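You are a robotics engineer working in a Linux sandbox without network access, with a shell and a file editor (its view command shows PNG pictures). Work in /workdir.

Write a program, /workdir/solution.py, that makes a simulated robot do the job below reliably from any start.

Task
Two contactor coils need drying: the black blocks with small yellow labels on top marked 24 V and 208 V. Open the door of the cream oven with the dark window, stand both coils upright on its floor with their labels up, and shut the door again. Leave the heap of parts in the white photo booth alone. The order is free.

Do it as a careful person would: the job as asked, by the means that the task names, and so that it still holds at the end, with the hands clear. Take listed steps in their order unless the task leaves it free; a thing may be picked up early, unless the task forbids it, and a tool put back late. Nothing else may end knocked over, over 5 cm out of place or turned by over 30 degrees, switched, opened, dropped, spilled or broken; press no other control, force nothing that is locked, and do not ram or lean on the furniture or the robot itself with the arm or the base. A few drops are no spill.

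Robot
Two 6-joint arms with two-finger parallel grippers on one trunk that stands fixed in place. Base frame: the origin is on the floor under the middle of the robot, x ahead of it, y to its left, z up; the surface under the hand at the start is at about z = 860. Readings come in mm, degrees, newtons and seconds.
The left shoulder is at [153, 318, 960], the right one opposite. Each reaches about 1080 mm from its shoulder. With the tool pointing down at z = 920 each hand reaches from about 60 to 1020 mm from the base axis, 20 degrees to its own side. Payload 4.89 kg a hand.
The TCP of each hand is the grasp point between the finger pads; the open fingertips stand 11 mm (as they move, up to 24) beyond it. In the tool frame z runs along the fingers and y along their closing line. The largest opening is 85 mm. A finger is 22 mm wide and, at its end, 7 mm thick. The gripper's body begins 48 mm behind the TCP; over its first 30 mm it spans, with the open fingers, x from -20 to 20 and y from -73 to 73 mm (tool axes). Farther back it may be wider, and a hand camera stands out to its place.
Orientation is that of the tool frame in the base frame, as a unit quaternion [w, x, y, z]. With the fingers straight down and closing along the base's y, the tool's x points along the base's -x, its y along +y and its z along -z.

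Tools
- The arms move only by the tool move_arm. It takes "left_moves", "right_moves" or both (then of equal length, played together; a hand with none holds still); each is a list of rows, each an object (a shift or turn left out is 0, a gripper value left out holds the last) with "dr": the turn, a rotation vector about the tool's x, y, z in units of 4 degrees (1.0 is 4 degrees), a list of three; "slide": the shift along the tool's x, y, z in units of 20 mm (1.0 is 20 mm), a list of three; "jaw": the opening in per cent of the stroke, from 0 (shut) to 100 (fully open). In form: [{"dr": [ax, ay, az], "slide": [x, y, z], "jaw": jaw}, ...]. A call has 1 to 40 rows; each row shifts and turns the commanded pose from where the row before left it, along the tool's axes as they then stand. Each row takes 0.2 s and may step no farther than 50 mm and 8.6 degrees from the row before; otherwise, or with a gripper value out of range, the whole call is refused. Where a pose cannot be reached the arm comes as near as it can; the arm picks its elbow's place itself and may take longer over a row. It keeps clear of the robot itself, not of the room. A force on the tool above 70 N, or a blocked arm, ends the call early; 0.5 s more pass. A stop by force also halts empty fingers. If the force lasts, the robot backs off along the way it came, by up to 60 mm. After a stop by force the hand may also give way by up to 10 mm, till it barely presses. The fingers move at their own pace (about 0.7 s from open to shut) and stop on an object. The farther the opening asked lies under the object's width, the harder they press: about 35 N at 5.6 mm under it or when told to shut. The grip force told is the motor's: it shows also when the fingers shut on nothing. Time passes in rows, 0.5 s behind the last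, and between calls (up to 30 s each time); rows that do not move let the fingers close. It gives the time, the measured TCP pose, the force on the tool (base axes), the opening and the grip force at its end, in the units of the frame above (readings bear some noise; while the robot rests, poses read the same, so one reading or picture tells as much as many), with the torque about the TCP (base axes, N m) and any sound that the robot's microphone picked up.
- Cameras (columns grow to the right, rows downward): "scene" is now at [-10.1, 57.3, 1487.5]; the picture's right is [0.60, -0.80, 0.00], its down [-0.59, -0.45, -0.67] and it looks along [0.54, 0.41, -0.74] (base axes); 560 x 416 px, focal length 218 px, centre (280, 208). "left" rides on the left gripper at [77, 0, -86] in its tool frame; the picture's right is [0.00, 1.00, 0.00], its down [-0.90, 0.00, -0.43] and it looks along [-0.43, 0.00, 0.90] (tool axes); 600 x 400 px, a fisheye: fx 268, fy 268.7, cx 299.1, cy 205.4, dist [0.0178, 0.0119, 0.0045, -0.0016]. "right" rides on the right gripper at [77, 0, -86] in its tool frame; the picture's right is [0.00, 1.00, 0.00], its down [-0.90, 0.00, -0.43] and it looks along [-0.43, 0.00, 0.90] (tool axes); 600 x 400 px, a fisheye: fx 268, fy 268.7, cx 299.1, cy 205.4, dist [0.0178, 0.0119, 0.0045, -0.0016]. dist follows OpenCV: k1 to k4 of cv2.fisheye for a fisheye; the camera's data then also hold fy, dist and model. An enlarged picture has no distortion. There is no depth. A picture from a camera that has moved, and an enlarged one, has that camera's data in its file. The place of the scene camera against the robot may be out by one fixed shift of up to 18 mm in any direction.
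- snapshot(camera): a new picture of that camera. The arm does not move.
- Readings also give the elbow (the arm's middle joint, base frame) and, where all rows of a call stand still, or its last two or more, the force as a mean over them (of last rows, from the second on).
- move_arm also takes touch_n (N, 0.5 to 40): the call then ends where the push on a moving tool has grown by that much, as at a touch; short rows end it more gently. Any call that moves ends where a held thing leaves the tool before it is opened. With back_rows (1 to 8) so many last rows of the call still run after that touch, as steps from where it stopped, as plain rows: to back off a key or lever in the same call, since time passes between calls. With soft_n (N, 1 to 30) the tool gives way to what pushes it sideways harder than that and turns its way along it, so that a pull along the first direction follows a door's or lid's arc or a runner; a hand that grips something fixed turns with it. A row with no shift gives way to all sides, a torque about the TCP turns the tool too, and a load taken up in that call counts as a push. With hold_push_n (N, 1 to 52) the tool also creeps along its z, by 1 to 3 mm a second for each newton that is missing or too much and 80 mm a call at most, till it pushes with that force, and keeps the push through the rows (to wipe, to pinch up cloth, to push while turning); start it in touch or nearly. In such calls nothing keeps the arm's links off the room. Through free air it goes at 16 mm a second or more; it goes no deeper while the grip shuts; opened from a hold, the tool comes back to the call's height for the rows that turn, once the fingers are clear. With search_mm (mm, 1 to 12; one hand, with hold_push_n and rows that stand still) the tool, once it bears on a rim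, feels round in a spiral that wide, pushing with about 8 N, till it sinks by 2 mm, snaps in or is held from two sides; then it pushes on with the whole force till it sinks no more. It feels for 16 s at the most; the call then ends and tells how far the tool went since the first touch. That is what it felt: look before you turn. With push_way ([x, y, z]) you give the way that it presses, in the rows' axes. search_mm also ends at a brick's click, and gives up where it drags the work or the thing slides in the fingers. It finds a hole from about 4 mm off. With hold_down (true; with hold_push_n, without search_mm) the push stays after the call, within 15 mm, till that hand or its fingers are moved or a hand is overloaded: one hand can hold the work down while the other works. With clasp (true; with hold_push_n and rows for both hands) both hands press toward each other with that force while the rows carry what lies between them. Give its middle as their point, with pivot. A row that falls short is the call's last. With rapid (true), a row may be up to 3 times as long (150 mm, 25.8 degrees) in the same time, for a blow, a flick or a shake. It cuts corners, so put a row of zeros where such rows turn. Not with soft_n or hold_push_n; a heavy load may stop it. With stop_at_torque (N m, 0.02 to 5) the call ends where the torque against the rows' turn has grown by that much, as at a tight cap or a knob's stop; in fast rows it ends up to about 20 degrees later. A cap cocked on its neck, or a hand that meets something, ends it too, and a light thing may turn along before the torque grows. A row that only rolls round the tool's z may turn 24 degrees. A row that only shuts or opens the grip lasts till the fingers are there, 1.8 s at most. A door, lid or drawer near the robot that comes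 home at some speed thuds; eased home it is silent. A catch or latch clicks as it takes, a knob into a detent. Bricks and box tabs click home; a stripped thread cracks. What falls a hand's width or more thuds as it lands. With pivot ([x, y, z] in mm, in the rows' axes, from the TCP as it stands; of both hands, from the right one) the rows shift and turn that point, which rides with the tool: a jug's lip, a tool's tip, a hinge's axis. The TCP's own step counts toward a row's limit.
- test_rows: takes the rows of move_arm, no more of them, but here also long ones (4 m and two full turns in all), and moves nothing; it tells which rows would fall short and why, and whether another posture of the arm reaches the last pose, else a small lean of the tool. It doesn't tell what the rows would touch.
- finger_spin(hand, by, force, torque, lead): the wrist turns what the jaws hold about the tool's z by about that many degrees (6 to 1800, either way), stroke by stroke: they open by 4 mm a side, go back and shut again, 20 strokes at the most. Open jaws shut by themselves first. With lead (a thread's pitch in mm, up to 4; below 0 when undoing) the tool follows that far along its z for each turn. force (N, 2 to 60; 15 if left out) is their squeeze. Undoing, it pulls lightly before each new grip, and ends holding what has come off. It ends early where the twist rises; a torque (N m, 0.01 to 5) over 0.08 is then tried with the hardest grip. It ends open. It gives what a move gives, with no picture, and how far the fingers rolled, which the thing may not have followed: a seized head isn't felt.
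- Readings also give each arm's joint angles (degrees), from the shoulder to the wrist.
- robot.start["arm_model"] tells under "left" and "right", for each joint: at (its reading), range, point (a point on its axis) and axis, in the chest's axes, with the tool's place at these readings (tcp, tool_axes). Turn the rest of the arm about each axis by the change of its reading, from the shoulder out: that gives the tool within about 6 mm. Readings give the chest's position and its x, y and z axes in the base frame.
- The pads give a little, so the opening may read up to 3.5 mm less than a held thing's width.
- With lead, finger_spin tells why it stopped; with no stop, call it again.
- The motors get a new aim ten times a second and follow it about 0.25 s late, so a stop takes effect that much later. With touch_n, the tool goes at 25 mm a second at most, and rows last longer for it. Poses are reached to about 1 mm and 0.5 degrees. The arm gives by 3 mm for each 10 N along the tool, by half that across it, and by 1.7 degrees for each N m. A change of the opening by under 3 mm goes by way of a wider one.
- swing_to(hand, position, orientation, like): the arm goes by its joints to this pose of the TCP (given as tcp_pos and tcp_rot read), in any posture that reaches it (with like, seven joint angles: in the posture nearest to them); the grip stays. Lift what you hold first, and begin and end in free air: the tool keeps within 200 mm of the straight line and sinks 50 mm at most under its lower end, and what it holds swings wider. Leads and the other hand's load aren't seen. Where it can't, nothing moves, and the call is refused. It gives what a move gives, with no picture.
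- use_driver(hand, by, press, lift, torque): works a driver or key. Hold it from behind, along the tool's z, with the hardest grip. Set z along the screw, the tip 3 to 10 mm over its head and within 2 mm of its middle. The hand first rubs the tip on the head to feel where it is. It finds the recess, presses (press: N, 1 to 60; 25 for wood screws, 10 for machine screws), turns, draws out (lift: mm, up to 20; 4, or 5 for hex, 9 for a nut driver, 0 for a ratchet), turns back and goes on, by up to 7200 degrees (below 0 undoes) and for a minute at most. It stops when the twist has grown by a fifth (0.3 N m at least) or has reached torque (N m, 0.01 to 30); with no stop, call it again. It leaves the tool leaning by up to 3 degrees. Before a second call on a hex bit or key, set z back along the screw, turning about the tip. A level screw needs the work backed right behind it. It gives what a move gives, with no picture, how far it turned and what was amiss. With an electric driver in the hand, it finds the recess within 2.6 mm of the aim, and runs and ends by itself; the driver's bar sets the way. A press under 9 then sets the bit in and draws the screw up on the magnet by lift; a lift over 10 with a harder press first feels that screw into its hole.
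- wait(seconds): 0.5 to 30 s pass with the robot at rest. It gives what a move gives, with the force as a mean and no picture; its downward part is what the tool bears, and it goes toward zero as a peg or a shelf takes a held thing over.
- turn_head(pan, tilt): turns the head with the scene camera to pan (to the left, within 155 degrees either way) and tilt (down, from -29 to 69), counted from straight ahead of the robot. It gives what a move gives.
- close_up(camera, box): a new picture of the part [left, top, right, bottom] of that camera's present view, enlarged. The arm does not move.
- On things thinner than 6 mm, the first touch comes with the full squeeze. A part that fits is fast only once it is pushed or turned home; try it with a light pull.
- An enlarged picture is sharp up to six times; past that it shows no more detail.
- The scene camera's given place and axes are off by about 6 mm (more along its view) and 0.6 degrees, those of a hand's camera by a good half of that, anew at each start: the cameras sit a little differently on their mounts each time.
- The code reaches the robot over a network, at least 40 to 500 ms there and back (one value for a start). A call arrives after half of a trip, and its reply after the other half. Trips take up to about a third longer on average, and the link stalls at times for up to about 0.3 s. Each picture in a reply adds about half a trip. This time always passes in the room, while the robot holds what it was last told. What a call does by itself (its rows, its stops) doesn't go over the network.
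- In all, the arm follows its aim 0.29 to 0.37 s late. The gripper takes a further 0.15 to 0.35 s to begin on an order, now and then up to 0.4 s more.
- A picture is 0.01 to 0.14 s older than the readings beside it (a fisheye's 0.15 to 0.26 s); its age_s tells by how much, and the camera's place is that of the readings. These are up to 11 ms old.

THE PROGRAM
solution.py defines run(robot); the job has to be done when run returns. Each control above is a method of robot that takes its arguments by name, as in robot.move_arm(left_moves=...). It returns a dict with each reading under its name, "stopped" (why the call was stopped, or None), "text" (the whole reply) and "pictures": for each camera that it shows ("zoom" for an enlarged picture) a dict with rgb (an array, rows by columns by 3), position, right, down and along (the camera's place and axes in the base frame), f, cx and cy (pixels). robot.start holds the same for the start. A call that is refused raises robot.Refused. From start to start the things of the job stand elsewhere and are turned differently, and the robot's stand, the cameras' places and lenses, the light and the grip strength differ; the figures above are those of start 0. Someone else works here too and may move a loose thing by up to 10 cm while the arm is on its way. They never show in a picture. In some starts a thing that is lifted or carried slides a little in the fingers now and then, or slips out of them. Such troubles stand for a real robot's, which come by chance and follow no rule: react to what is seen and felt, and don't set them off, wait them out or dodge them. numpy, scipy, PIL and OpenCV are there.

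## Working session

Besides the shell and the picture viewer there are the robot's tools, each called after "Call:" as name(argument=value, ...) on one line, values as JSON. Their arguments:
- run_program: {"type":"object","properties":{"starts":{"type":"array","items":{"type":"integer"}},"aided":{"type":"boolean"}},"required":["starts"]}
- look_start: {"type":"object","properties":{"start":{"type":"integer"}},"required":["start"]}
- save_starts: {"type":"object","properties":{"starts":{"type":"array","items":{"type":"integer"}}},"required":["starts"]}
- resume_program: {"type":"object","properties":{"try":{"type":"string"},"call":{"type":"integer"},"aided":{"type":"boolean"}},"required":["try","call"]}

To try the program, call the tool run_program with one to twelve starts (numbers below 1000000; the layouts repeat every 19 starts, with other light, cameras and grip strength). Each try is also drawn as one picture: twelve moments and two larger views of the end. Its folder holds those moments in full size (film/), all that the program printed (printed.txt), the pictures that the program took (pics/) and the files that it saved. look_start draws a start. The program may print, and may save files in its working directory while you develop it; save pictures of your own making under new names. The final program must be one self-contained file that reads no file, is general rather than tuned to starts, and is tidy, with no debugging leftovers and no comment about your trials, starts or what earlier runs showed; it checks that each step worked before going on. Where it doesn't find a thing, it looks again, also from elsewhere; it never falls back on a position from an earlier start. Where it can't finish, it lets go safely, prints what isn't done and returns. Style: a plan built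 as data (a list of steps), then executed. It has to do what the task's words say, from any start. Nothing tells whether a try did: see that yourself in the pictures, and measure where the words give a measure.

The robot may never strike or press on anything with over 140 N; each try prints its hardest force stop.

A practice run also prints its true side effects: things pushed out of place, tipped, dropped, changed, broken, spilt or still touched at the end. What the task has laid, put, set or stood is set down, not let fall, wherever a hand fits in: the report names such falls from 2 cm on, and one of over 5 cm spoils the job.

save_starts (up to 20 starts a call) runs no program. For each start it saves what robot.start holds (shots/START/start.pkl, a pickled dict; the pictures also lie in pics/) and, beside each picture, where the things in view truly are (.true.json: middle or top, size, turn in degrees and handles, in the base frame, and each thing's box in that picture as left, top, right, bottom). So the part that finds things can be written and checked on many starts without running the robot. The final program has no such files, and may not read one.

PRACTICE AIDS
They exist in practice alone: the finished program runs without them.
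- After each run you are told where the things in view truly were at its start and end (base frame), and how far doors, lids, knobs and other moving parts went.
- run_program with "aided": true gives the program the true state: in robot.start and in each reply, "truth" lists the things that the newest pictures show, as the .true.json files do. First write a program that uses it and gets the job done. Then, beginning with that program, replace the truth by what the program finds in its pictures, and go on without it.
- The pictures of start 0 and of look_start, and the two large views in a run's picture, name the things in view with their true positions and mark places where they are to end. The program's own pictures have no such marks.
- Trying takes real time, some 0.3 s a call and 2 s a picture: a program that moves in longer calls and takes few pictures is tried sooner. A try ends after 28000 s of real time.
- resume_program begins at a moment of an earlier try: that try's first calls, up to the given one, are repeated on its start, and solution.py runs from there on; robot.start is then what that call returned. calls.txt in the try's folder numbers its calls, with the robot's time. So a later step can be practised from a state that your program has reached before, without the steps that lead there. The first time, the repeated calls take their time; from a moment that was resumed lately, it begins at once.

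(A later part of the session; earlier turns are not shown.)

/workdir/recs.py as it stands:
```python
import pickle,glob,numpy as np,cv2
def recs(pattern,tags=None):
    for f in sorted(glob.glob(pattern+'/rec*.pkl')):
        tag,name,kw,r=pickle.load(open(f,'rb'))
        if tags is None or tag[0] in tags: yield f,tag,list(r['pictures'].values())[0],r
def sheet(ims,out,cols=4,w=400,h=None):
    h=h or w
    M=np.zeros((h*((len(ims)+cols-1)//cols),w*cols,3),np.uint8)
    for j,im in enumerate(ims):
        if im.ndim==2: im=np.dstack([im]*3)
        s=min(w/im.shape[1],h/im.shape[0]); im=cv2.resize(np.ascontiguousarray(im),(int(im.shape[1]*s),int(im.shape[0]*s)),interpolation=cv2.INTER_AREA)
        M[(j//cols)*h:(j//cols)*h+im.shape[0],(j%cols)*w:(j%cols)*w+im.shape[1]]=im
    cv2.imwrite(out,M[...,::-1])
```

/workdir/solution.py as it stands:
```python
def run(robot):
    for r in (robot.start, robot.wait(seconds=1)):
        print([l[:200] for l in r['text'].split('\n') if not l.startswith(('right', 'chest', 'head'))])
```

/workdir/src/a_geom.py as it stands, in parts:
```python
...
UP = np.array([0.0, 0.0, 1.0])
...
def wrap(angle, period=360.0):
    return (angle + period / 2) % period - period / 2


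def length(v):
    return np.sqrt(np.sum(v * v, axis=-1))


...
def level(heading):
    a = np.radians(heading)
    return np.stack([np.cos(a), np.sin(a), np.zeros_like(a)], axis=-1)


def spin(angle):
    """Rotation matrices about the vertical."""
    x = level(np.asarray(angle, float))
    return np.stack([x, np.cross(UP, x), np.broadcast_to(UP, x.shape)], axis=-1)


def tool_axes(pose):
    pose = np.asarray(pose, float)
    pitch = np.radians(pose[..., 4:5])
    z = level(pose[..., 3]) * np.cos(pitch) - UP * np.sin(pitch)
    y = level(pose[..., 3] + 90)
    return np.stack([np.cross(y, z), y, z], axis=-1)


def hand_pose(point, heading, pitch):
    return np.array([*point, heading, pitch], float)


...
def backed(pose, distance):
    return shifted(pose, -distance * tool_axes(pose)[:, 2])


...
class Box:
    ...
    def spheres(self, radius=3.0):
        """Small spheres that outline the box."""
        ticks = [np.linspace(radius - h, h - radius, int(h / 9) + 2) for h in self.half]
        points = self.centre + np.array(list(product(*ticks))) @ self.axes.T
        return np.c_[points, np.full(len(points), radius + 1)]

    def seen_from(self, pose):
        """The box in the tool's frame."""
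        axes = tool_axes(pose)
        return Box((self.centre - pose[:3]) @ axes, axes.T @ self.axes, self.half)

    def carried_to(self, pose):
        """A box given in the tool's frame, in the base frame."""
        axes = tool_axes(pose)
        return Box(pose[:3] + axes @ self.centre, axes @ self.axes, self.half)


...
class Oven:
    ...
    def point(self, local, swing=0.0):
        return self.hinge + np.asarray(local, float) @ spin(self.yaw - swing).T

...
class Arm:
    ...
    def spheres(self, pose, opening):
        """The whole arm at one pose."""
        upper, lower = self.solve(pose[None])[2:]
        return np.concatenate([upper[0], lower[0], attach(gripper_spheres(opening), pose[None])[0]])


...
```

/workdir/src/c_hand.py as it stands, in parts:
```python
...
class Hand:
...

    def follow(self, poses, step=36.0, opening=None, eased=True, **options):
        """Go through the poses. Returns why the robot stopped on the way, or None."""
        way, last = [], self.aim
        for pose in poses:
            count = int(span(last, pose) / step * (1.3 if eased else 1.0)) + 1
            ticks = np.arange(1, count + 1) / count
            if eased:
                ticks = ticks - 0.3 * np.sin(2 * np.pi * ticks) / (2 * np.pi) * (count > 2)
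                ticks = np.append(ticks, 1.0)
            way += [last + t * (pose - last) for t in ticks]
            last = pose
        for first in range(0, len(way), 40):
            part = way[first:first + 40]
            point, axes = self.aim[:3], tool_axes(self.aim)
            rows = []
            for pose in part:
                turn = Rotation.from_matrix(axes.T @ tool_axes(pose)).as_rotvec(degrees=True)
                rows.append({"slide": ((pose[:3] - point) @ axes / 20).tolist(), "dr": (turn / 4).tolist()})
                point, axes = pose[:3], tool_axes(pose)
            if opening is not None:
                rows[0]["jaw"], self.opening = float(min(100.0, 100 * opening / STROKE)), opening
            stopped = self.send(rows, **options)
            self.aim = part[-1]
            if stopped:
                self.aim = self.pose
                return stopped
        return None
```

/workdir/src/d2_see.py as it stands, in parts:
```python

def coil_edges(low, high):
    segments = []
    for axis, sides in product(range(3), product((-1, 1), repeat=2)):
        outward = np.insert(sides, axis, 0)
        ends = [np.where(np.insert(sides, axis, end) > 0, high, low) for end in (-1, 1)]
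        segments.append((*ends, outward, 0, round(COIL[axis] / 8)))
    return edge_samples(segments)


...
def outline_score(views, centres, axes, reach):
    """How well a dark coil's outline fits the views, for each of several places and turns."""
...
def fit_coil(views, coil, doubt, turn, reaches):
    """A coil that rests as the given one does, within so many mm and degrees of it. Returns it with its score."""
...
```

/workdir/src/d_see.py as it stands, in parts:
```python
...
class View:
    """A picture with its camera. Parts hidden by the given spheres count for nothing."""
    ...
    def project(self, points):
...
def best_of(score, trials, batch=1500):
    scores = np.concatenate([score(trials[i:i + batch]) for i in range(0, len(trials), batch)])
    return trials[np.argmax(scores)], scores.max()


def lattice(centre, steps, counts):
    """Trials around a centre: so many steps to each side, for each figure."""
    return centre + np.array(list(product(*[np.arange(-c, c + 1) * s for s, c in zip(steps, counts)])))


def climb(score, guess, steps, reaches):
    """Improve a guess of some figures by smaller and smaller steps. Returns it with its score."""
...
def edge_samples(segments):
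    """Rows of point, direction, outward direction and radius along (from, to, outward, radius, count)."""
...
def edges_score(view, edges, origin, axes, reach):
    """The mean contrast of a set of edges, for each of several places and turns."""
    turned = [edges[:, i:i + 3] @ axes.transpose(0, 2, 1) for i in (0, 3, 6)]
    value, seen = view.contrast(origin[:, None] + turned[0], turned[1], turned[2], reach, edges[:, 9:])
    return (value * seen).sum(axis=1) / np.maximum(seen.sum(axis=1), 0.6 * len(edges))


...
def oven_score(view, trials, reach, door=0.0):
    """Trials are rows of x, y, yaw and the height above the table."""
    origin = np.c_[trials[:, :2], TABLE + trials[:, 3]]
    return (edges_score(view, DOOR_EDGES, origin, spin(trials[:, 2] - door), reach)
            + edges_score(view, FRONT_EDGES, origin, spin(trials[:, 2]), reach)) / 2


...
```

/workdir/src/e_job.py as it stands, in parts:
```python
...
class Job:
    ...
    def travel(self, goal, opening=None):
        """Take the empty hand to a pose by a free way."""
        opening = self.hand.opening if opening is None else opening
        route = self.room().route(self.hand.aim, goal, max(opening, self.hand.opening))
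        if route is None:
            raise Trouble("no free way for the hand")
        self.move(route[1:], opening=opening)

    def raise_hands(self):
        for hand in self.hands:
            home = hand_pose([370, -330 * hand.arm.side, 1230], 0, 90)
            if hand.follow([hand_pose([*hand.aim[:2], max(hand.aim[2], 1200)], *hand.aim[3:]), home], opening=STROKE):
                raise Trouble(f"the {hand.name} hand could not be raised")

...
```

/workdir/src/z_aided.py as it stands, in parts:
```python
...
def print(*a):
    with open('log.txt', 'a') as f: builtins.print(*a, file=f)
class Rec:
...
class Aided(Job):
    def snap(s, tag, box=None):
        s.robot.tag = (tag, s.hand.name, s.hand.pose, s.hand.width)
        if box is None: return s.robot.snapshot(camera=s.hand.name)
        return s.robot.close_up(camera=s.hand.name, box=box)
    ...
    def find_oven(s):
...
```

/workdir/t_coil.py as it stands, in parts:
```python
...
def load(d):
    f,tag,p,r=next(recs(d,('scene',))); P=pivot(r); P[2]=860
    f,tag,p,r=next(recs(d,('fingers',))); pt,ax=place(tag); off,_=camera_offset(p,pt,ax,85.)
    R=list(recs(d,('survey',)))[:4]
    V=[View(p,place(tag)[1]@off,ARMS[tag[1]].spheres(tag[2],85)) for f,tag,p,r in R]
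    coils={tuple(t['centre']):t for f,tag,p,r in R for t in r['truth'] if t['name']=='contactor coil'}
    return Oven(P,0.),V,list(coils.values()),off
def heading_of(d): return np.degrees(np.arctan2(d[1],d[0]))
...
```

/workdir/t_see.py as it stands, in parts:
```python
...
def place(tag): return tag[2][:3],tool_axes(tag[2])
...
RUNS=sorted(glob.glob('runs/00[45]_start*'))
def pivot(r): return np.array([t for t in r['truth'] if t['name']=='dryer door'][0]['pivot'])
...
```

View /workdir/pics/b.png

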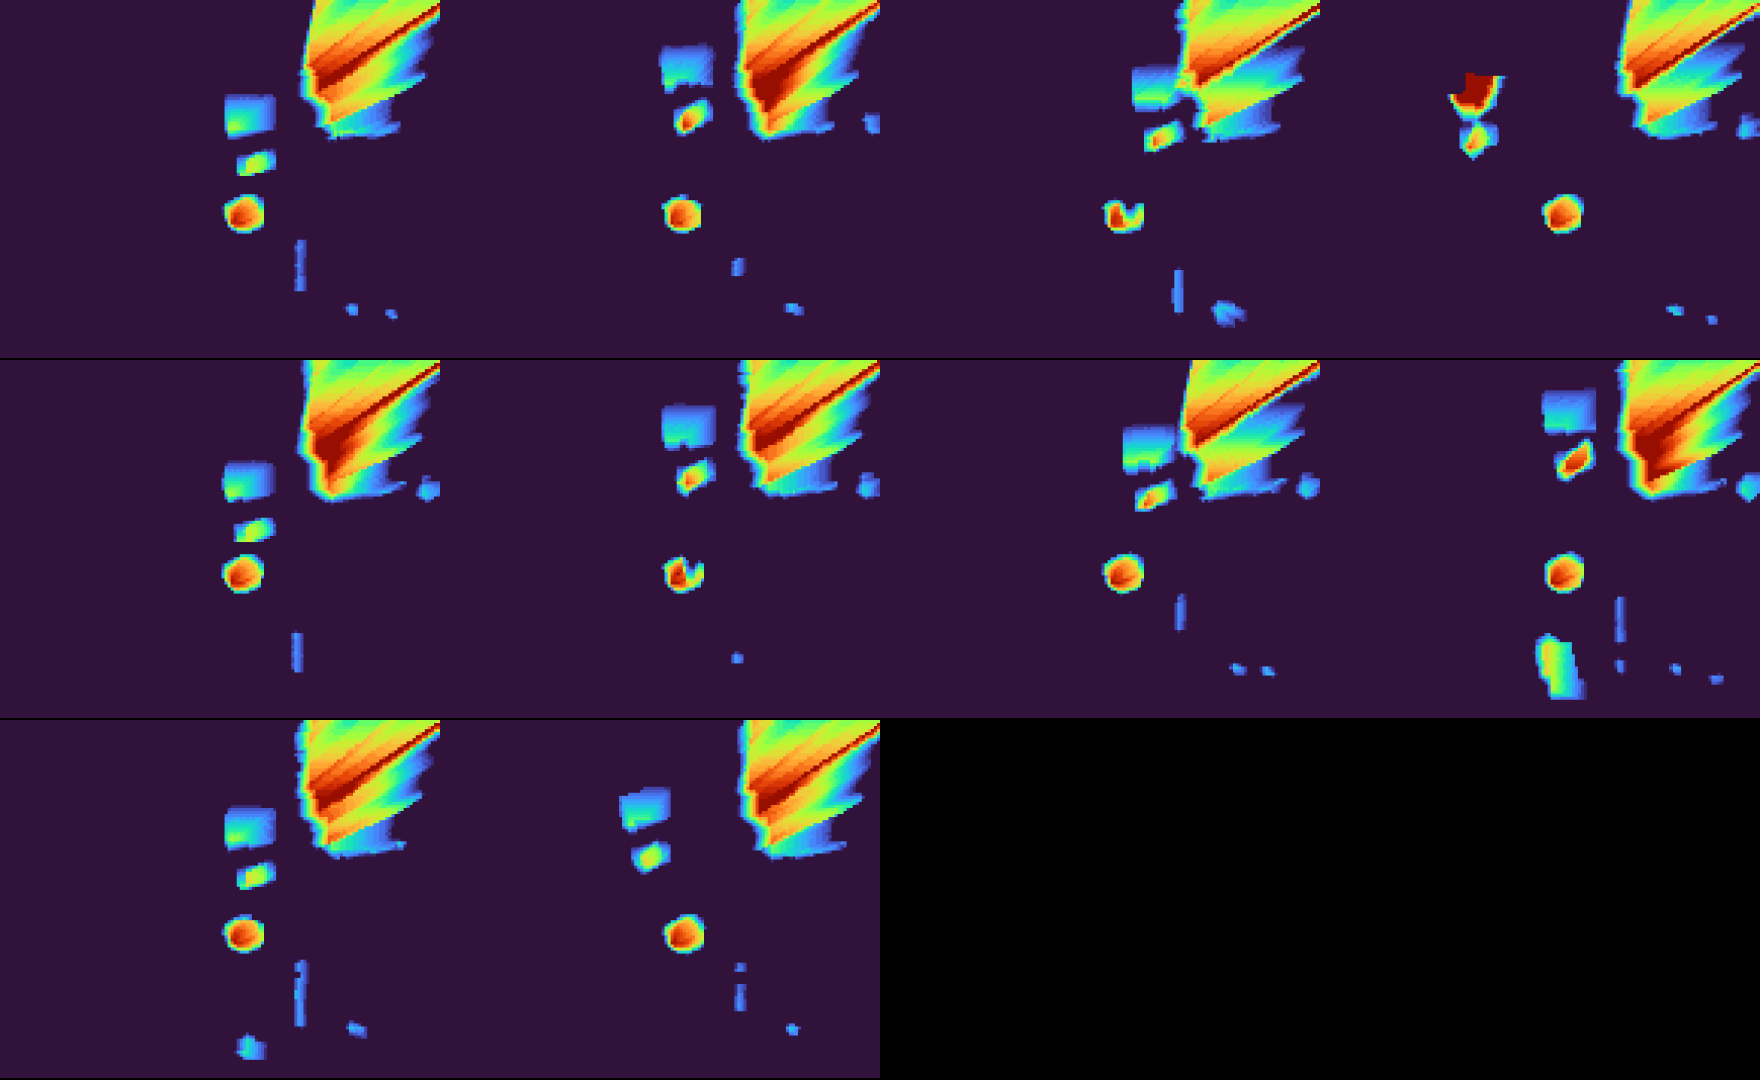

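View /workdir/pics/a.png

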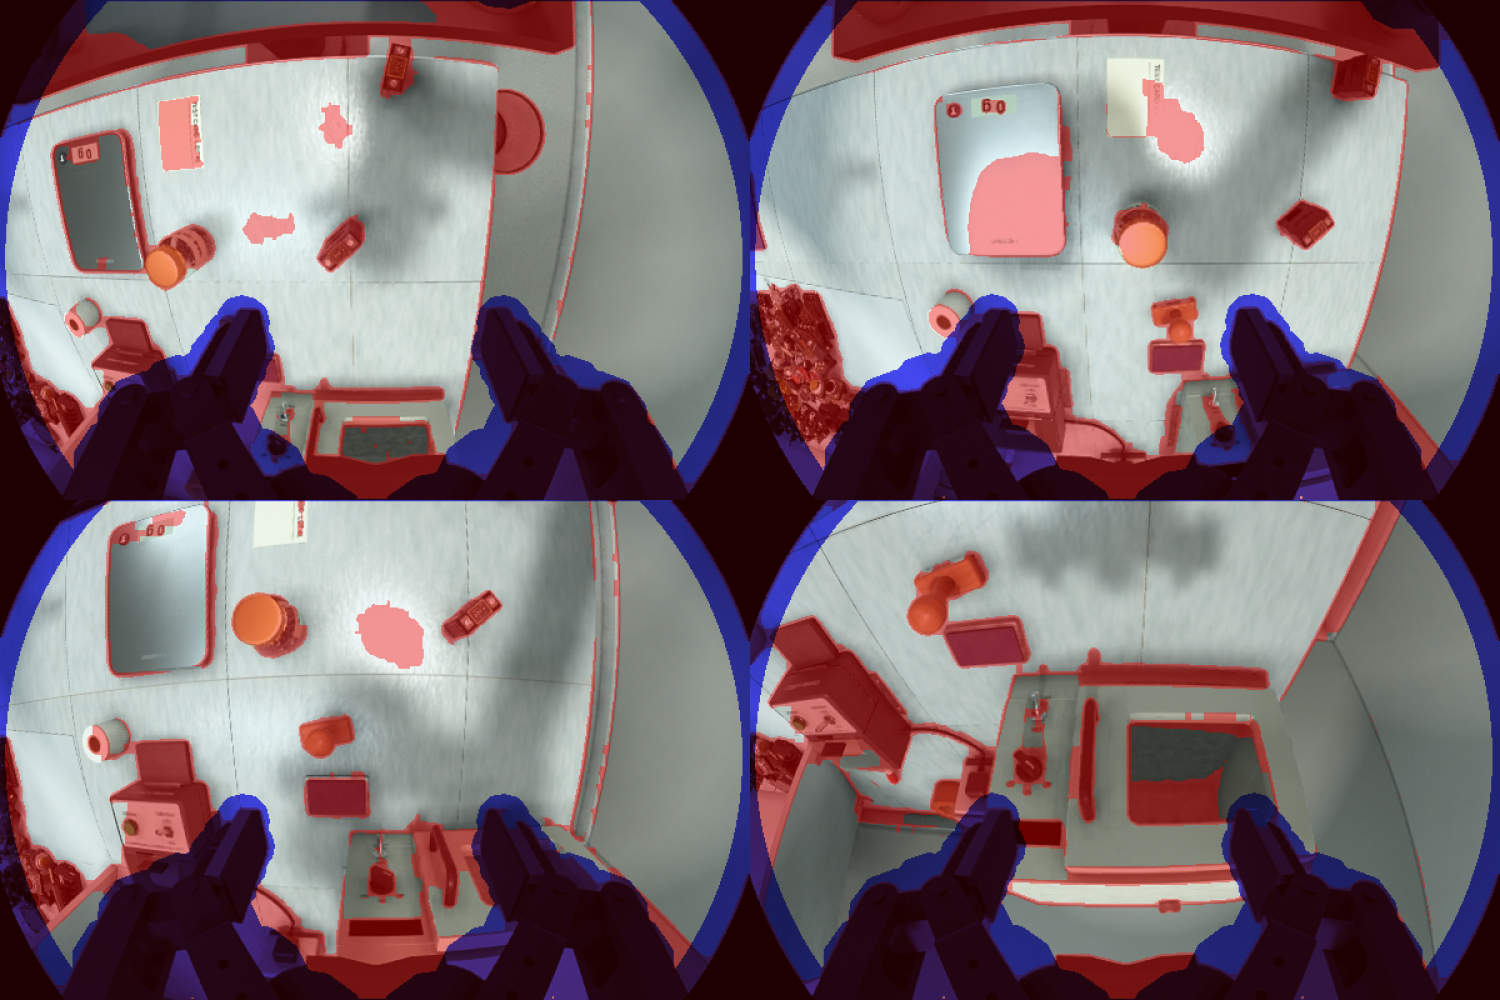

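```bash
cd /workdir && cat >> src/d2_see.py <<'E'


def fit_held(view, load, pose):
    """The coil in the fingers, which may have slid or turned between them. Returns it with its score."""
    axes = tool_axes(pose)

    def placed(trials):
        turns = Rotation.from_rotvec(trials[:, 2:3] * [0, 1, 0], degrees=True).as_matrix()
        return turns @ load.centre + np.c_[trials[:, 0], trials[:, 3], trials[:, 1]], turns @ load.axes

    def score(trials, reach):
        centres, turned = placed(trials)
        doubt = length(trials * [1, 1, 0.5, 1]) / 400
        return outline_score([view], pose[:3] + centres @ axes.T, axes @ turned, reach) - doubt

    guess, _ = best_of(lambda t: score(t, 2), lattice(np.zeros(4), (2.5, 2.5, 5, 0), (7, 7, 5, 0)))
    best, value = climb(score, guess, (1.2, 1.2, 2.5, 1), (2, 1, 0.6))
    centres, turned = placed(best[None])
    return Box(centres[0], turned[0], load.half), value


def fit_door(views, oven):
    """How far the door stands open, with the fit's score."""
    def score(trials, reach):
        origin = np.broadcast_to(oven.hinge, (len(trials), 3))
        return np.max([edges_score(v, DOOR_EDGES, origin, spin(oven.yaw - trials[:, 0]), reach) for v in views], axis=0)

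    guess, _ = best_of(lambda t: score(t, 3), np.arange(-2, 112.0)[:, None])
    (swing,), value = climb(score, guess, (0.6,), (3, 2, 1.5))
    return swing, value


def table_edges(view, oven):
    """The table's front and left edge in the oven's frame, from the head's view."""
    guess, _ = best_of(lambda t: oven_score(view, t, 1.5), lattice([*oven.hinge[:2], oven.yaw, 0], (5, 4, 0, 5), (8, 8, 0, 5)))
    (x, y, _, z), _ = climb(lambda t, reach: oven_score(view, t, reach), guess, (2, 2, 0, 2), (1.5, 1))
    axes, found = spin([oven.yaw]), []
    for a, b, inward, places in (((0, -600, 0), (0, -50, 0), (1, 0, 0), np.arange(-900, -250, 3.0)),
                                 ((-400, 0, 0), (-50, 0, 0), (0, -1, 0), np.arange(0, 500, 3.0))):
        origins = [x, y, TABLE + z] + places[:, None] * np.abs(inward) @ axes[0].T
        step = edges_score(view, edge_samples([(a, b, inward, 0, 40)]), origins, axes, 2.5)
        found.append(places[np.argmax(step)] if step.max() > 0.25 else places[np.argmax(np.abs(places))])
    return found
E
cat > t_misc.py <<'E'
exec(open('t_coil.py').read().split("if __name__=='__main__':\n  ims=[]\n  for d in RUNS:\n    if")[0])
def tb(t): return Box(np.array(t['centre'],float),spin(t['yaw']),COIL/2)
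for d in RUNS:
    f,tag,p,r=next(recs(d,('scene',))); P=pivot(r); P[2]=860
    print(d[5:],'table',table_edges(View(p),Oven(P,0.)))
    if 'start6' in d: continue
    ov,V,T,off=load(d)
    for f,tag,p,r in recs(d,('coil','held','chamber','shut','oven')):
        pose=tag[2]; v=View(p,place(tag)[1]@off,ARMS[tag[1]].spheres(pose,tag[3])); t0=time.time()
        C=[tb(t) for t in r['truth'] if t['name']=='contactor coil']
        if tag[0] in('shut','oven'): print('   ',tag[0],np.round(fit_door([v],ov),2).tolist(),end=''); continue
        c=min(C,key=lambda c:length(c.centre-pose[:3]))
        if tag[0]=='held':
            b,val=fit_held(v,c.seen_from(pose),pose); b=b.carried_to(pose); tilt=np.degrees(np.arcsin(b.axes[:,2]@level(pose[3])))
            print(f' | held{pose[4]:.0f}',(b.centre-c.centre)@spin(pose[3]),f't{tilt:.0f} {val:.2f}',end='')
        else:
            b,val=fit_coil([v],c,10,9,(2,1.2,0.8))
            print(f'\n    coil{pose[4]:.0f}' if tag[0]=='coil' else ' | cham',(b.centre-c.centre)@spin(pose[3]),f'y{wrap(heading_of(b.axes[:,0])-heading_of(c.axes[:,0])):.0f} {val:.2f}',end='')
    print()
E
time python t_misc.py
```

```text
004_start0 table [np.float64(-495.0), np.float64(39.0)]
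    oven [-0.15, 0.77]
    coil31 [0.9 1.3 0. ] y4 0.90 | held31 [-5.4  0.5  5.8] t-26 0.80 | cham [6.5 0.1 0. ] y2 0.91
    coil31 [3.6 2.  0. ] y4 0.90 | held31 [-6.  -0.2  6. ] t-25 0.80 | cham [ 4.2 -0.7  0. ] y-1 0.81    shut [0.0, 0.77]
005_start1 table [np.float64(-501.0), np.float64(36.0)]
    oven [1.0, 0.65]
    coil90 [-0.9  0.5  0. ] y1 0.74 | held90 [ 2.   1.  -7.1] t-5 0.73
005_start10 table [np.float64(-510.0), np.float64(45.0)]
    oven [-0.45, 0.79]
    coil55 [3.7 0.5 0. ] y0 0.88 | held55 [ 8.1  0.2 -4. ] t7 0.94
    coil31 [ 4.6 -0.6  0. ] y-3 0.89 | held31 [-2.7  0.2  4.9] t-23 0.72 | cham [ 7.1 -0.2  0. ] y0 0.84
    coil55 [ 3.4 -0.1  0. ] y-1 0.92 | held55 [ 7.8 -0.2 -3.8] t4 0.94
    coil31 [6.5 1.1 0. ] y2 0.92 | held31 [-2.4  0.3  5. ] t-24 0.80 | cham [7.7 0.9 0. ] y1 0.76    shut [-0.15, 0.81]
005_start12 table [np.float64(-504.0), np.float64(42.0)]
    oven [0.85, 0.81]
    coil31 [1.4 2.7 0. ] y4 0.87
    coil31 [3.2 1.1 0. ] y3 0.94 | held31 [-4.4 -0.7  5.9] t-27 0.75 | cham [6.7 1.4 0. ] y2 0.81
    coil31 [ 2.8 -1.2  0. ] y-4 0.88 | held31 [-5.8 -0.2  5.1] t-26 0.66 | cham [5.1 1.6 0. ] y2 0.68    shut [0.85, 0.82]
005_start2 table [np.float64(-492.0), np.float64(42.0)]
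    oven [-0.45, 0.71]
    coil31 [ 5.1 -1.5  0. ] y-5 0.95 | held31 [-5.2  1.   5.8] t-24 0.83 | cham [6.8 1.3 0. ] y3 0.84
    coil31 [4.2 1.6 0. ] y3 0.91 | held31 [-3.5  0.7  5.2] t-24 0.80 | cham [ 6.  -0.5  0. ] y-2 0.74    shut [-0.45, 0.76]
005_start3 table [np.float64(-519.0), np.float64(42.0)]
    oven [-0.7, 0.82]
    coil35 [ 2.9 -2.1  0. ] y-5 0.89 | held35 [-3.  -0.5  4. ] t-20 0.83 | cham [8.7 1.1 0. ] y4 0.76
    coil70 [ 2.8 -0.1  0. ] y-1 0.92 | held70 [ 3.   0.3 -4.1] t-7 0.94
    coil31 [5.4 1.  0. ] y3 0.90 | held31 [-4.6 -0.   5.7] t-24 0.82 | cham [ 5.8 -0.   0. ] y0 0.79    shut [-0.6, 0.84]
005_start4 table [np.float64(-504.0), np.float64(42.0)]
    oven [0.55, 0.79]
    coil70 [ 1.7 -0.2  0. ] y0 0.97 | held70 [ 5.9 -1.  -7.3] t-6 0.85
    coil31 [4.8 0.6 0. ] y2 0.92 | held31 [ 3.5 -0.5  0.1] t-1 0.74 | cham [ 6. -0.  0.] y1 0.86
    coil31 [4.5 0.5 0. ] y2 0.93 | held31 [-3.3  0.5  6.1] t-25 0.80 | cham [ 4.5 -2.1  0. ] y-4 0.73    shut [0.45, 0.82]
005_start5 table [np.float64(-498.0), np.float64(42.0)]
    oven [-0.45, 0.84]
    coil31 [1.7 0.4 0. ] y3 0.88 | held31 [ 3.3 -0.   0.5] t-4 0.82 | cham [ 5.5 -2.   0. ] y-5 0.73
    coil31 [ 3.6 -0.9  0. ] y-3 0.96 | held31 [-4.4  0.2  5.7] t-26 0.74 | cham [ 4.1 -2.5  0. ] y-4 0.77    shut [-0.3, 0.86]
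005_start6 table [np.float64(-486.0), np.float64(39.0)]
005_start7 table [np.float64(-510.0), np.float64(45.0)]
    oven [-0.3, 0.79]
    coil31 [ 7.3 -0.3  0. ] y2 0.91 | held31 [-2.6 -0.2  6.5] t-24 0.67 | cham [8.1 0.3 0. ] y2 0.84
    coil31 [6.6 1.4 0. ] y3 0.96 | held31 [-2.4  0.3  5.6] t-27 0.74 | cham [ 8.7 -1.   0. ] y-1 0.79    shut [-0.15, 0.79]
005_start9 table [np.float64(-501.0), np.float64(39.0)]
    oven [0.15, 0.76]
real	0m10.727s
user	0m10.617s
sys	0m0.296s
```

```bash
cd /workdir && sed -i 's/def follow(self, poses, step=36.0/def follow(self, poses, step=32.0/' src/c_hand.py && cat src/a_geom.py src/b_plan.py src/c_hand.py src/e_job.py src/z_aided.py > solution.py && cat >> solution.py <<'E'

def run(robot):
    job = Aided(Rec(robot))
    job.raise_hands(); job.find_oven()
    for c in job.coils:
        h = heading_of(c.axes[:, 0])
        for hd, pt in ((h + 90, 35), (h - 90, 35), (h + 45, 35), (h - 45, 35)):
            try:
                job.travel(backed(hand_pose(c.centre + 10 * UP, wrap(hd), pt), 70)); job.snap('side', [180, 80, 420, 320])
            except Trouble as e: print(e)
    job.travel(hand_pose(job.oven.point([-150, -170, 240]), 0, 55))
E
```

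```text
(no output)
```

Call:
run_program(starts=[5], aided=true)

```text
start 5: the program ran to its end; ended at 67 s after 27 calls; force stops 0; side effects: none; picture: runs/008_start5/film.png
truly, at the start (base frame, mm): dryer door middle [880.0, 297.0, 988.0], turned to 0.0 degrees (shut 0.0, open 110.0); contactor coil middle [588.0, 344.0, 896.0], turned 14.0 degrees; coil dryer chamber top [990.0, 293.0, 900.0], turned -90.0 degrees; contactor coil middle [477.0, 330.0, 896.0], turned 85.0 degrees; lid middle [620.0, 30.0, 949.0], turned -90.0 degrees; test card middle [460.0, 25.0, 860.0], turned 0.0 degrees; screw jar middle [620.0, 30.0, 906.0], turned -90.0 degrees; kitchen scale tare button middle [464.0, -205.0, 879.0], slid to -0.0 (shut 0.0, open 2.0); kitchen scale middle [550.0, -150.0, 869.0], turned -90.0 degrees
truly, at the end (base frame, mm): dryer door middle [880.0, 297.0, 988.0], turned to 0.0 degrees (shut 0.0, open 110.0); contactor coil middle [588.0, 344.0, 896.0], turned 14.0 degrees; coil dryer chamber top [990.0, 293.0, 900.0], turned -90.0 degrees; contactor coil middle [477.0, 330.0, 896.0], turned 85.0 degrees; dryer heat dial middle [881.0, 150.0, 986.0], turned to -50.0 degrees (shut -50.0, open 50.0); dryer heat switch middle [876.0, 150.0, 915.0], turned to -25.0 degrees (shut -25.0, open 25.0); lid middle [620.0, 30.0, 949.0], turned -90.0 degrees; screw jar middle [620.0, 30.0, 906.0], turned -90.0 degrees; rubber stamp middle [807.0, 10.0, 899.0], turned -80.0 degrees; ink pad middle [892.0, 20.0, 866.0], turned -90.0 degrees; kitchen scale tare button middle [464.0, -205.0, 879.0], slid to -0.0 (shut 0.0, open 2.0); printer power switch middle [857.0, -126.0, 945.0], turned to -25.0 degrees (shut -25.0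, open 25.0); test card middle [460.0, 25.0, 860.0], turned 0.0 degrees; kitchen scale middle [550.0, -150.0, 869.0], turned -90.0 degrees; label printer plug middle [1077.0, 10.0, 922.0], turned -90.0 degrees
truly, parts that move: dryer door turns from 0 (shut) to 110 (open) degrees: 0 at the start, 0 to 0 on the way, 0 at the end; kitchen scale tare button slides from 0 (shut) to 2 (open) mm: -0 at the start, -0 to -0 on the way, -0 at the end; dryer heat dial turns from -50 (shut) to 50 (open) degrees: -50 at the start, -50 to -50 on the way, -50 at the end; dryer heat switch turns from -25 (shut) to 25 (open) degrees: -25 at the start, -25 to -25 on the way, -25 at the end; print key slides from 0 (shut) to 4 (open) mm: -0 at the start, -0 to -0 on the way, -0 at the end; printer lid turns from 0 (shut) to 105 (open) degrees: -0 at the start, -0 to -0 on the way, -0 at the end; printer power switch turns from -25 (shut) to 25 (open) degrees: -25 at the start, -25 to -25 on the way, -25 at the end
```

```bash
cd /workdir && cat > t_side.py <<'E'
exec(open('t_coil.py').read().split("if __name__=='__main__':\n  ims=[]\n  for d in RUNS:\n    if")[0])
d='runs/008_start5'; ov,V,T,off=load(d); ims=[]
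for f,tag,p,r in recs(d,('side',)):
    pose=tag[2]; v=View(p,place(tag)[1]@off)
    t=min(T,key=lambda t:length(t['centre']-pose[:3]-70*tool_axes(pose)[:,2])); A=spin(t['yaw']); c=np.array([*t['centre'][:2],860])
    s=np.sign((v.position-c)@A[:,1])
    X,Z=np.meshgrid(np.arange(-40,40,.2),np.arange(80,-5,-.2)); px=v.project(c+np.stack([X,0*X+s*10.5,Z],-1)@A.T).astype(np.float32)
    im=cv2.remap(v.rgb,px[...,0],px[...,1],cv2.INTER_LINEAR); im=np.clip(255*(im/255)**.55,0,255).astype(np.uint8)
    for k in range(0,400,50): im[:,k]=(255,0,0)
    for k in range(0,425,50): im[k]=(255,0,0)
    ims.append(im)
sheet(ims[:4],'pics/a.png',4,400,425)
E
python t_side.py
```

```text
(no output)
```

View /workdir/pics/a.png

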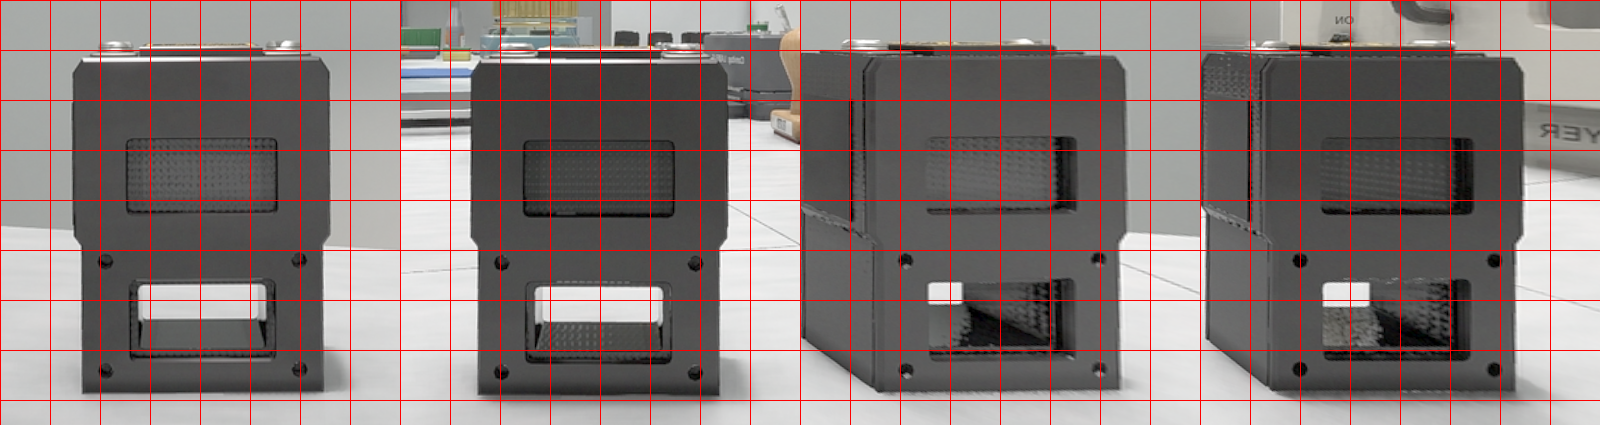

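```bash
cd /workdir && python - <<'E'
s=open('/workdir/src/d2_see.py').read()
a=s.index("def coil_edges"); b=s.index("LABEL =")
s=s[:a]+'''def coil_edges():
    """The edges of a coil about its middle. Its foot is a little narrower than its head."""
    segments = []
    for x, y in product((-1, 1), repeat=2):
        segments += [((24 * x, 10.4 * y, -34), (24 * x, 10.4 * y, -5), (x, y, 0), 0, 5),
                     ((25.6 * x, 10.4 * y, -2), (25.6 * x, 10.4 * y, 29), (x, y, 0), 0, 4)]
    for s, (half, z, end) in product((-1, 1), ((24, -34.8, -1), (24.5, 31.5, 1))):
        segments += [((-half, 10.4 * s, z), (half, 10.4 * s, z), (0, s, end), 0, 6),
                     ((half * s, -10, z), (half * s, 10, z), (s, 0, end), 0, 3)]
    return edge_samples(segments)


COIL_EDGES = coil_edges()
'''+s[b:]
open('/workdir/src/d2_see.py','w').write(s)
E
sed -i "s/^RUNS=.*/RUNS=sorted(glob.glob('runs\/00[45]_start*'))/" t_see.py; python t_misc.py | grep coil
```

```text
    coil31 [-0.3 -1.9  0. ] y-4 0.86 | held31 [ 1.8  0.5 -0.1] t-1 0.88 | cham [ 3.6 -1.9  0. ] y-4 0.76
    coil31 [-1.8  1.5  0. ] y4 0.84 | held31 [ 1.1 -0.2 -0.4] t1 0.89 | cham [3.5 0.9 0. ] y4 0.63    shut [0.0, 0.77]
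    coil90 [-0.7  0.7  0. ] y1 0.79 | held90 [-0.3  0.7 -1.3] t-0 0.75
    coil55 [1.1 0.6 0. ] y0 0.87 | held55 [ 6.6  0.2 -4.8] t8 0.94
    coil31 [0.9 2.3 0. ] y4 0.80 | held31 [ 3.3  0.5 -1.8] t3 0.79 | cham [4.1 1.2 0. ] y3 0.65
    coil55 [ 0.3 -0.5  0. ] y-2 0.91 | held55 [ 5.4 -0.2 -4. ] t7 0.94
    coil31 [2.9 0.8 0. ] y2 0.83 | held31 [ 2.7  0.3 -0.8] t-1 0.85 | cham [ 3.1 -1.   0. ] y-4 0.56    shut [-0.15, 0.81]
    coil31 [-3.8  0.   0. ] y-2 0.95
    coil31 [0.5 0.8 0. ] y2 0.82 | held31 [ 0.6 -0.2 -0.5] t1 0.87 | cham [-4.7 -1.2  0. ] y-4 0.64
    coil31 [-0.5 -0.8  0. ] y-4 0.78 | held31 [ 3.  -1.3  0. ] t-6 0.82 | cham [-1.8  1.6  0. ] y2 0.52    shut [0.85, 0.82]
    coil31 [ 1.6 -1.4  0. ] y-5 0.87 | held31 [ 1.7  1.  -0.9] t1 0.89 | cham [4.6 0.5 0. ] y1 0.71
    coil31 [0.5 1.7 0. ] y3 0.86 | held31 [ 2.   0.8 -0.4] t-2 0.85 | cham [ 6.3 -0.1  0. ] y-1 0.64    shut [-0.45, 0.76]
    coil35 [-1.1 -0.   0. ] y-1 0.85 | held35 [ 1.8 -0.5 -1.3] t0 0.87 | cham [4.3 1.  0. ] y4 0.59
    coil70 [-0.2  0.   0. ] y0 0.92 | held70 [ 0.4  0.3 -3.6] t-6 0.92
    coil31 [ 1.9 -1.5  0. ] y-3 0.80 | held31 [ 1.6 -0.   0.1] t-1 0.88 | cham [4.9 0.7 0. ] y2 0.67    shut [-0.6, 0.84]
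    coil70 [ 0.1 -0.2  0. ] y0 0.97 | held70 [ 4.3 -1.  -6.7] t-2 0.85
    coil31 [ 0.7 -1.8  0. ] y-4 0.80 | held31 [ 1.2  0.5 -4.4] t16 0.45 | cham [ 4.2 -2.2  0. ] y-5 0.68
    coil31 [0.7 0.8 0. ] y3 0.87 | held31 [3.9 0.7 1.4] t-7 0.83 | cham [ 4.3 -0.   0. ] y2 0.58    shut [0.45, 0.82]
    coil31 [-1.8  0.1  0. ] y2 0.86 | held31 [ 1.8  0.  -1.6] t1 0.79 | cham [ 5.2 -0.4  0. ] y0 0.52
    coil31 [ 0.4 -1.6  0. ] y-5 0.86 | held31 [2.9 0.8 1.1] t-6 0.85 | cham [4.6 0.2 0. ] y2 0.68    shut [-0.3, 0.86]
    coil31 [ 4.2 -0.3  0. ] y2 0.82 | held31 [ 2.7 -0.5  0.5] t0 0.71 | cham [ 6.4 -2.1  0. ] y-4 0.78
    coil31 [4.1 1.4 0. ] y3 0.89 | held31 [2.7 0.5 2.1] t-10 0.80 | cham [ 8.8 -2.5  0. ] y-5 0.74    shut [-0.15, 0.79]
```

```bash
cd /workdir && cat > t_held.py <<'E'
exec(open('t_coil.py').read().split("if __name__=='__main__':\n  ims=[]\n  for d in RUNS:\n    if")[0])
def tb(t): return Box(np.array([*t['centre'][:2],t['centre'][2]-.3],float),spin(t['yaw']),COIL/2)
D=[]
for d in RUNS:
    if 'start6' in d: continue
    ov,V,T,off=load(d)
    for f,tag,p,r in recs(d,('held',)):
        pose=tag[2]; v=View(p,place(tag)[1]@off,ARMS[tag[1]].spheres(pose,tag[3]))
        c=min([tb(t) for t in r['truth'] if t['name']=='contactor coil'],key=lambda c:length(c.centre-pose[:3])); D.append((v,pose,c))
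if __name__=='__main__':
  ims=[]
  for v,pose,c in D:
    im=np.clip(255*(v.rgb/255)**.6,0,255).astype(np.uint8); im[v.usable==0]//=2
    pts=c.centre+COIL_EDGES[:,:3]@c.axes.T; facing=((pts-v.position)@c.axes)*COIL_EDGES[:,6:9]; sil=(facing.min(1)<0)&(facing.max(1)>0)
    for p in v.project(pts[sil]): cv2.circle(im,tuple(np.rint(p).astype(int)),2,(255,0,0),-1)
    ims.append(im[100:,150:450])
  sheet([ims[i] for i in (0,3,4,12,13,15,17,18,19,20)],'pics/a.png',5,360,600)
E
python t_held.py
```

```text
(no output)
```

View /workdir/pics/a.png

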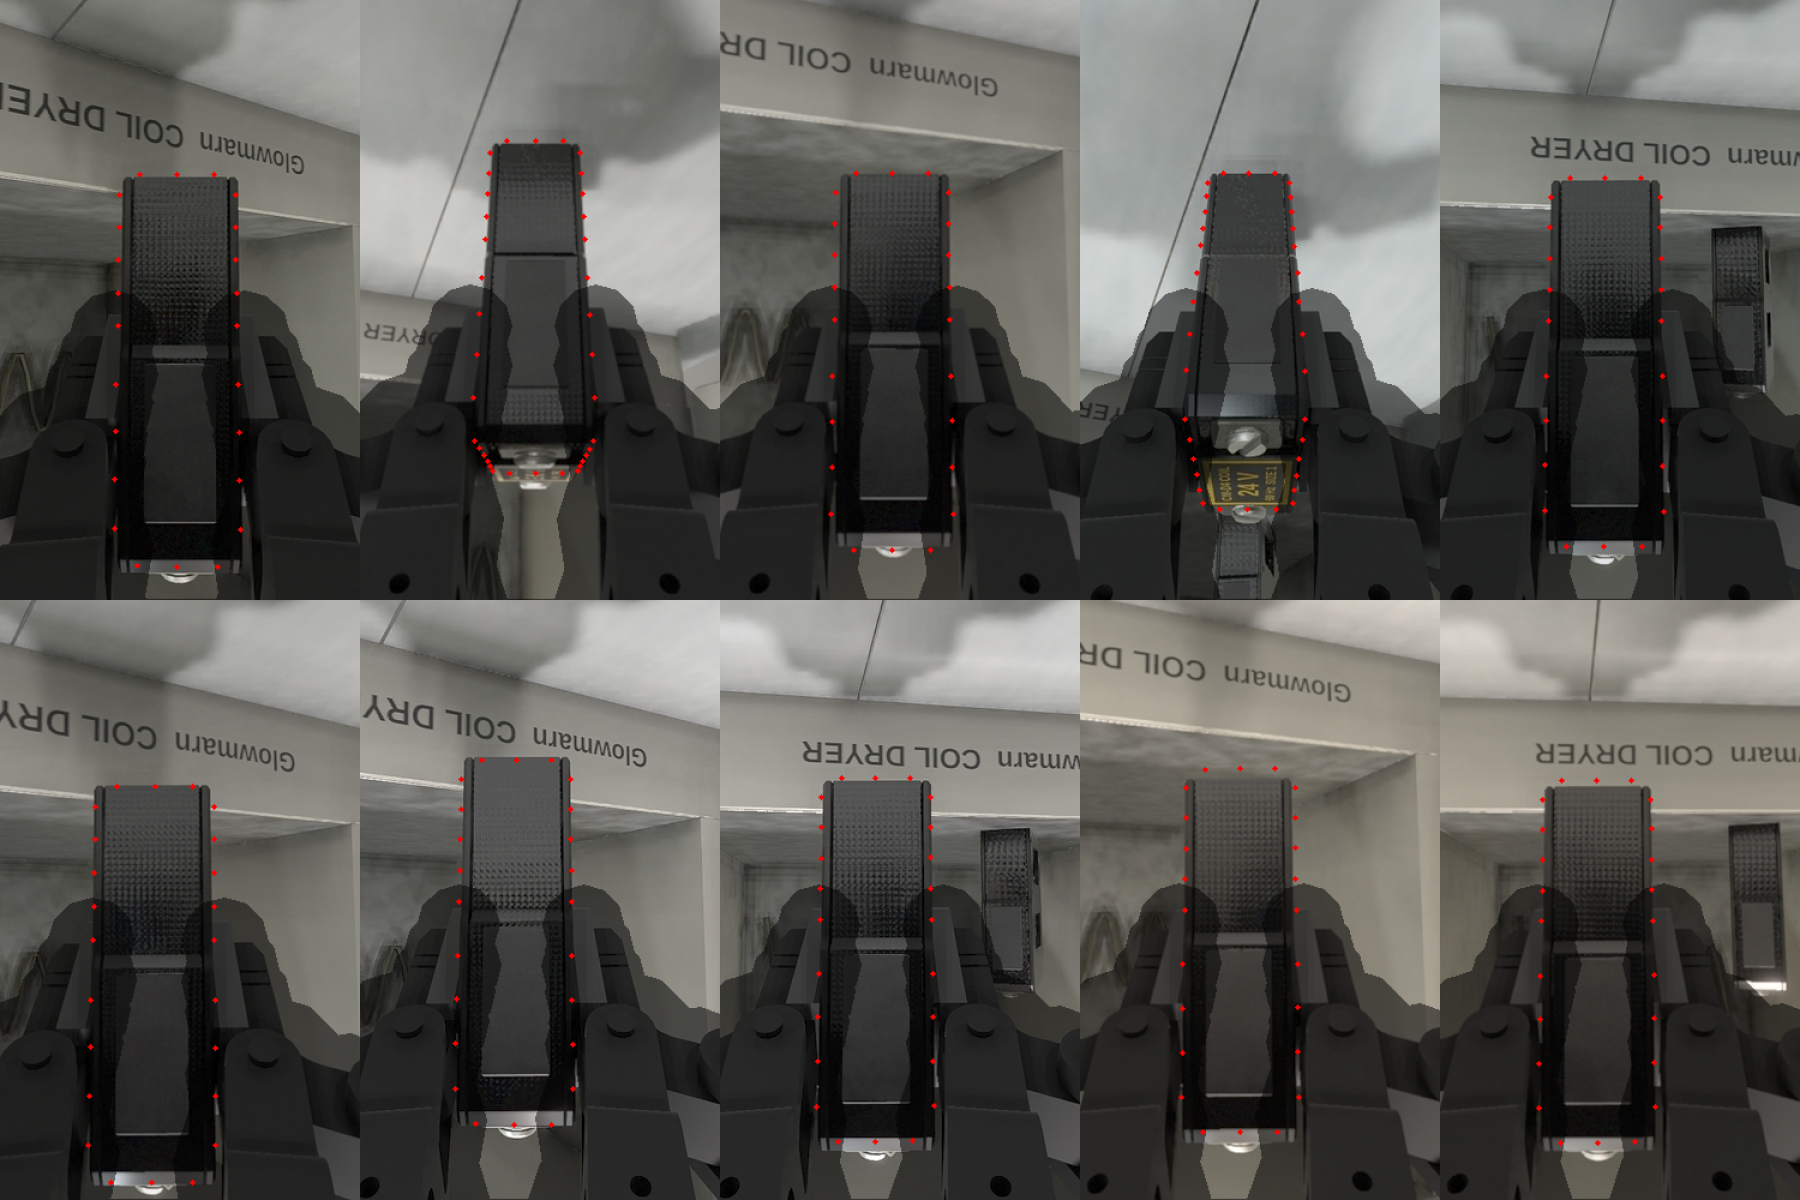

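```bash
cd /workdir && sed -i 's/10\.4 \* /10.1 * /g; s/((24, -34.8, -1), (24.5, 31.5, 1))/((24, -34.6, -1), (25.2, 30.4, 1))/; s/(1.2, 1.2, 2.5, 1), (2, 1, 0.6))/(1.2, 1.2, 2.5, 1), (2, 1, 0.5, 0.3))/; s/length(trials \* \[1, 1, 0.5, 1\]) \/ 400/length(trials * [1, 1, 0.7, 1]) \/ 250/' src/d2_see.py && python t_misc.py | grep coil
```

```text
    coil31 [-1.3 -1.9  0. ] y-4 0.88 | held31 [-0.2  0.5 -0.3] t-1 0.67 | cham [ 3.2 -2.   0. ] y-4 0.85
    coil31 [-0.5 -1.4  0. ] y-4 0.88 | held31 [-0.4 -0.2 -1. ] t3 0.87 | cham [ 1.1 -0.7  0. ] y-1 0.71    shut [0.0, 0.77]
    coil90 [-0.9  0.5  0. ] y1 0.79 | held90 [ 0.2  0.8 -4.1] t-2 0.68
    coil55 [0.9 0.5 0. ] y-1 0.87 | held55 [ 1.6  0.1 -1.1] t1 0.93
    coil31 [ 0.5 -0.2  0. ] y-2 0.86 | held31 [ 2.3  0.5 -2.2] t4 0.76 | cham [ 3.2 -1.4  0. ] y-4 0.74
    coil55 [ 0.6 -0.   0. ] y0 0.94 | held55 [ 0.8 -0.1 -0.4] t1 0.96
    coil31 [ 2.  -1.8  0. ] y-4 0.89 | held31 [ 1.4  0.3 -0.8] t-0 0.73 | cham [ 2.8 -1.   0. ] y-4 0.62    shut [-0.15, 0.81]
    coil31 [-3.6 -0.7  0. ] y-4 0.87
    coil31 [-0.3  0.5  0. ] y2 0.90 | held31 [-1.1 -0.2 -0.5] t1 0.77 | cham [-0.7 -0.2  0. ] y-2 0.67
    coil31 [-1.3  2.2  0. ] y4 0.82 | held31 [ 0.9 -1.1  0.4] t-7 0.83 | cham [-0.9  1.9  0. ] y3 0.59    shut [0.85, 0.82]
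    coil31 [0.8 0.1 0. ] y-2 0.93 | held31 [ 0.2  1.  -1.3] t3 0.88 | cham [3.9 1.2 0. ] y4 0.83
    coil31 [-0.5 -1.4  0. ] y-4 0.88 | held31 [ 0.8  0.6 -1.2] t2 0.79 | cham [2.  0.1 0. ] y-1 0.70    shut [-0.45, 0.76]
    coil35 [-1.4 -2.2  0. ] y-5 0.89 | held35 [ 0.7 -0.5 -1.9] t4 0.85 | cham [3.8 1.  0. ] y4 0.71
    coil70 [0.3 0.2 0. ] y0 0.94 | held70 [-0.8  0.2 -2.3] t-6 0.87
    coil31 [ 1.  -1.7  0. ] y-4 0.86 | held31 [-0.2  0.  -0.4] t1 0.79 | cham [4.  1.3 0. ] y4 0.78    shut [-0.6, 0.84]
    coil70 [ 0.4 -0.4  0. ] y0 0.97 | held70 [ 3.9 -1.  -5.4] t0 0.66
    coil31 [0.3 0.1 0. ] y1 0.88 | held31 [ 2.4 -0.2 -5.5] t14 0.58 | cham [ 3.3 -2.2  0. ] y-5 0.81
    coil31 [-0.   0.7  0. ] y3 0.90 | held31 [2.  1.  1.2] t-5 0.80 | cham [2.3 0.1 0. ] y2 0.67    shut [0.45, 0.82]
    coil31 [-2.8  0.3  0. ] y2 0.87 | held31 [ 0.4  0.2 -2. ] t3 0.81 | cham [-0.4 -2.1  0. ] y-4 0.71
    coil31 [-1.  -1.8  0. ] y-6 0.94 | held31 [0.5 0.9 1.3] t-6 0.82 | cham [ 0.3 -1.1  0. ] y-2 0.74    shut [-0.3, 0.86]
    coil31 [ 2.6 -0.2  0. ] y2 0.93 | held31 [3.8 0.1 2. ] t-4 0.62 | cham [ 1.7 -1.9  0. ] y-4 0.82
    coil31 [1.9 1.7 0. ] y4 0.97 | held31 [1.7 0.6 2.1] t-8 0.78 | cham [ 6.6 -2.3  0. ] y-5 0.78    shut [-0.15, 0.79]
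```

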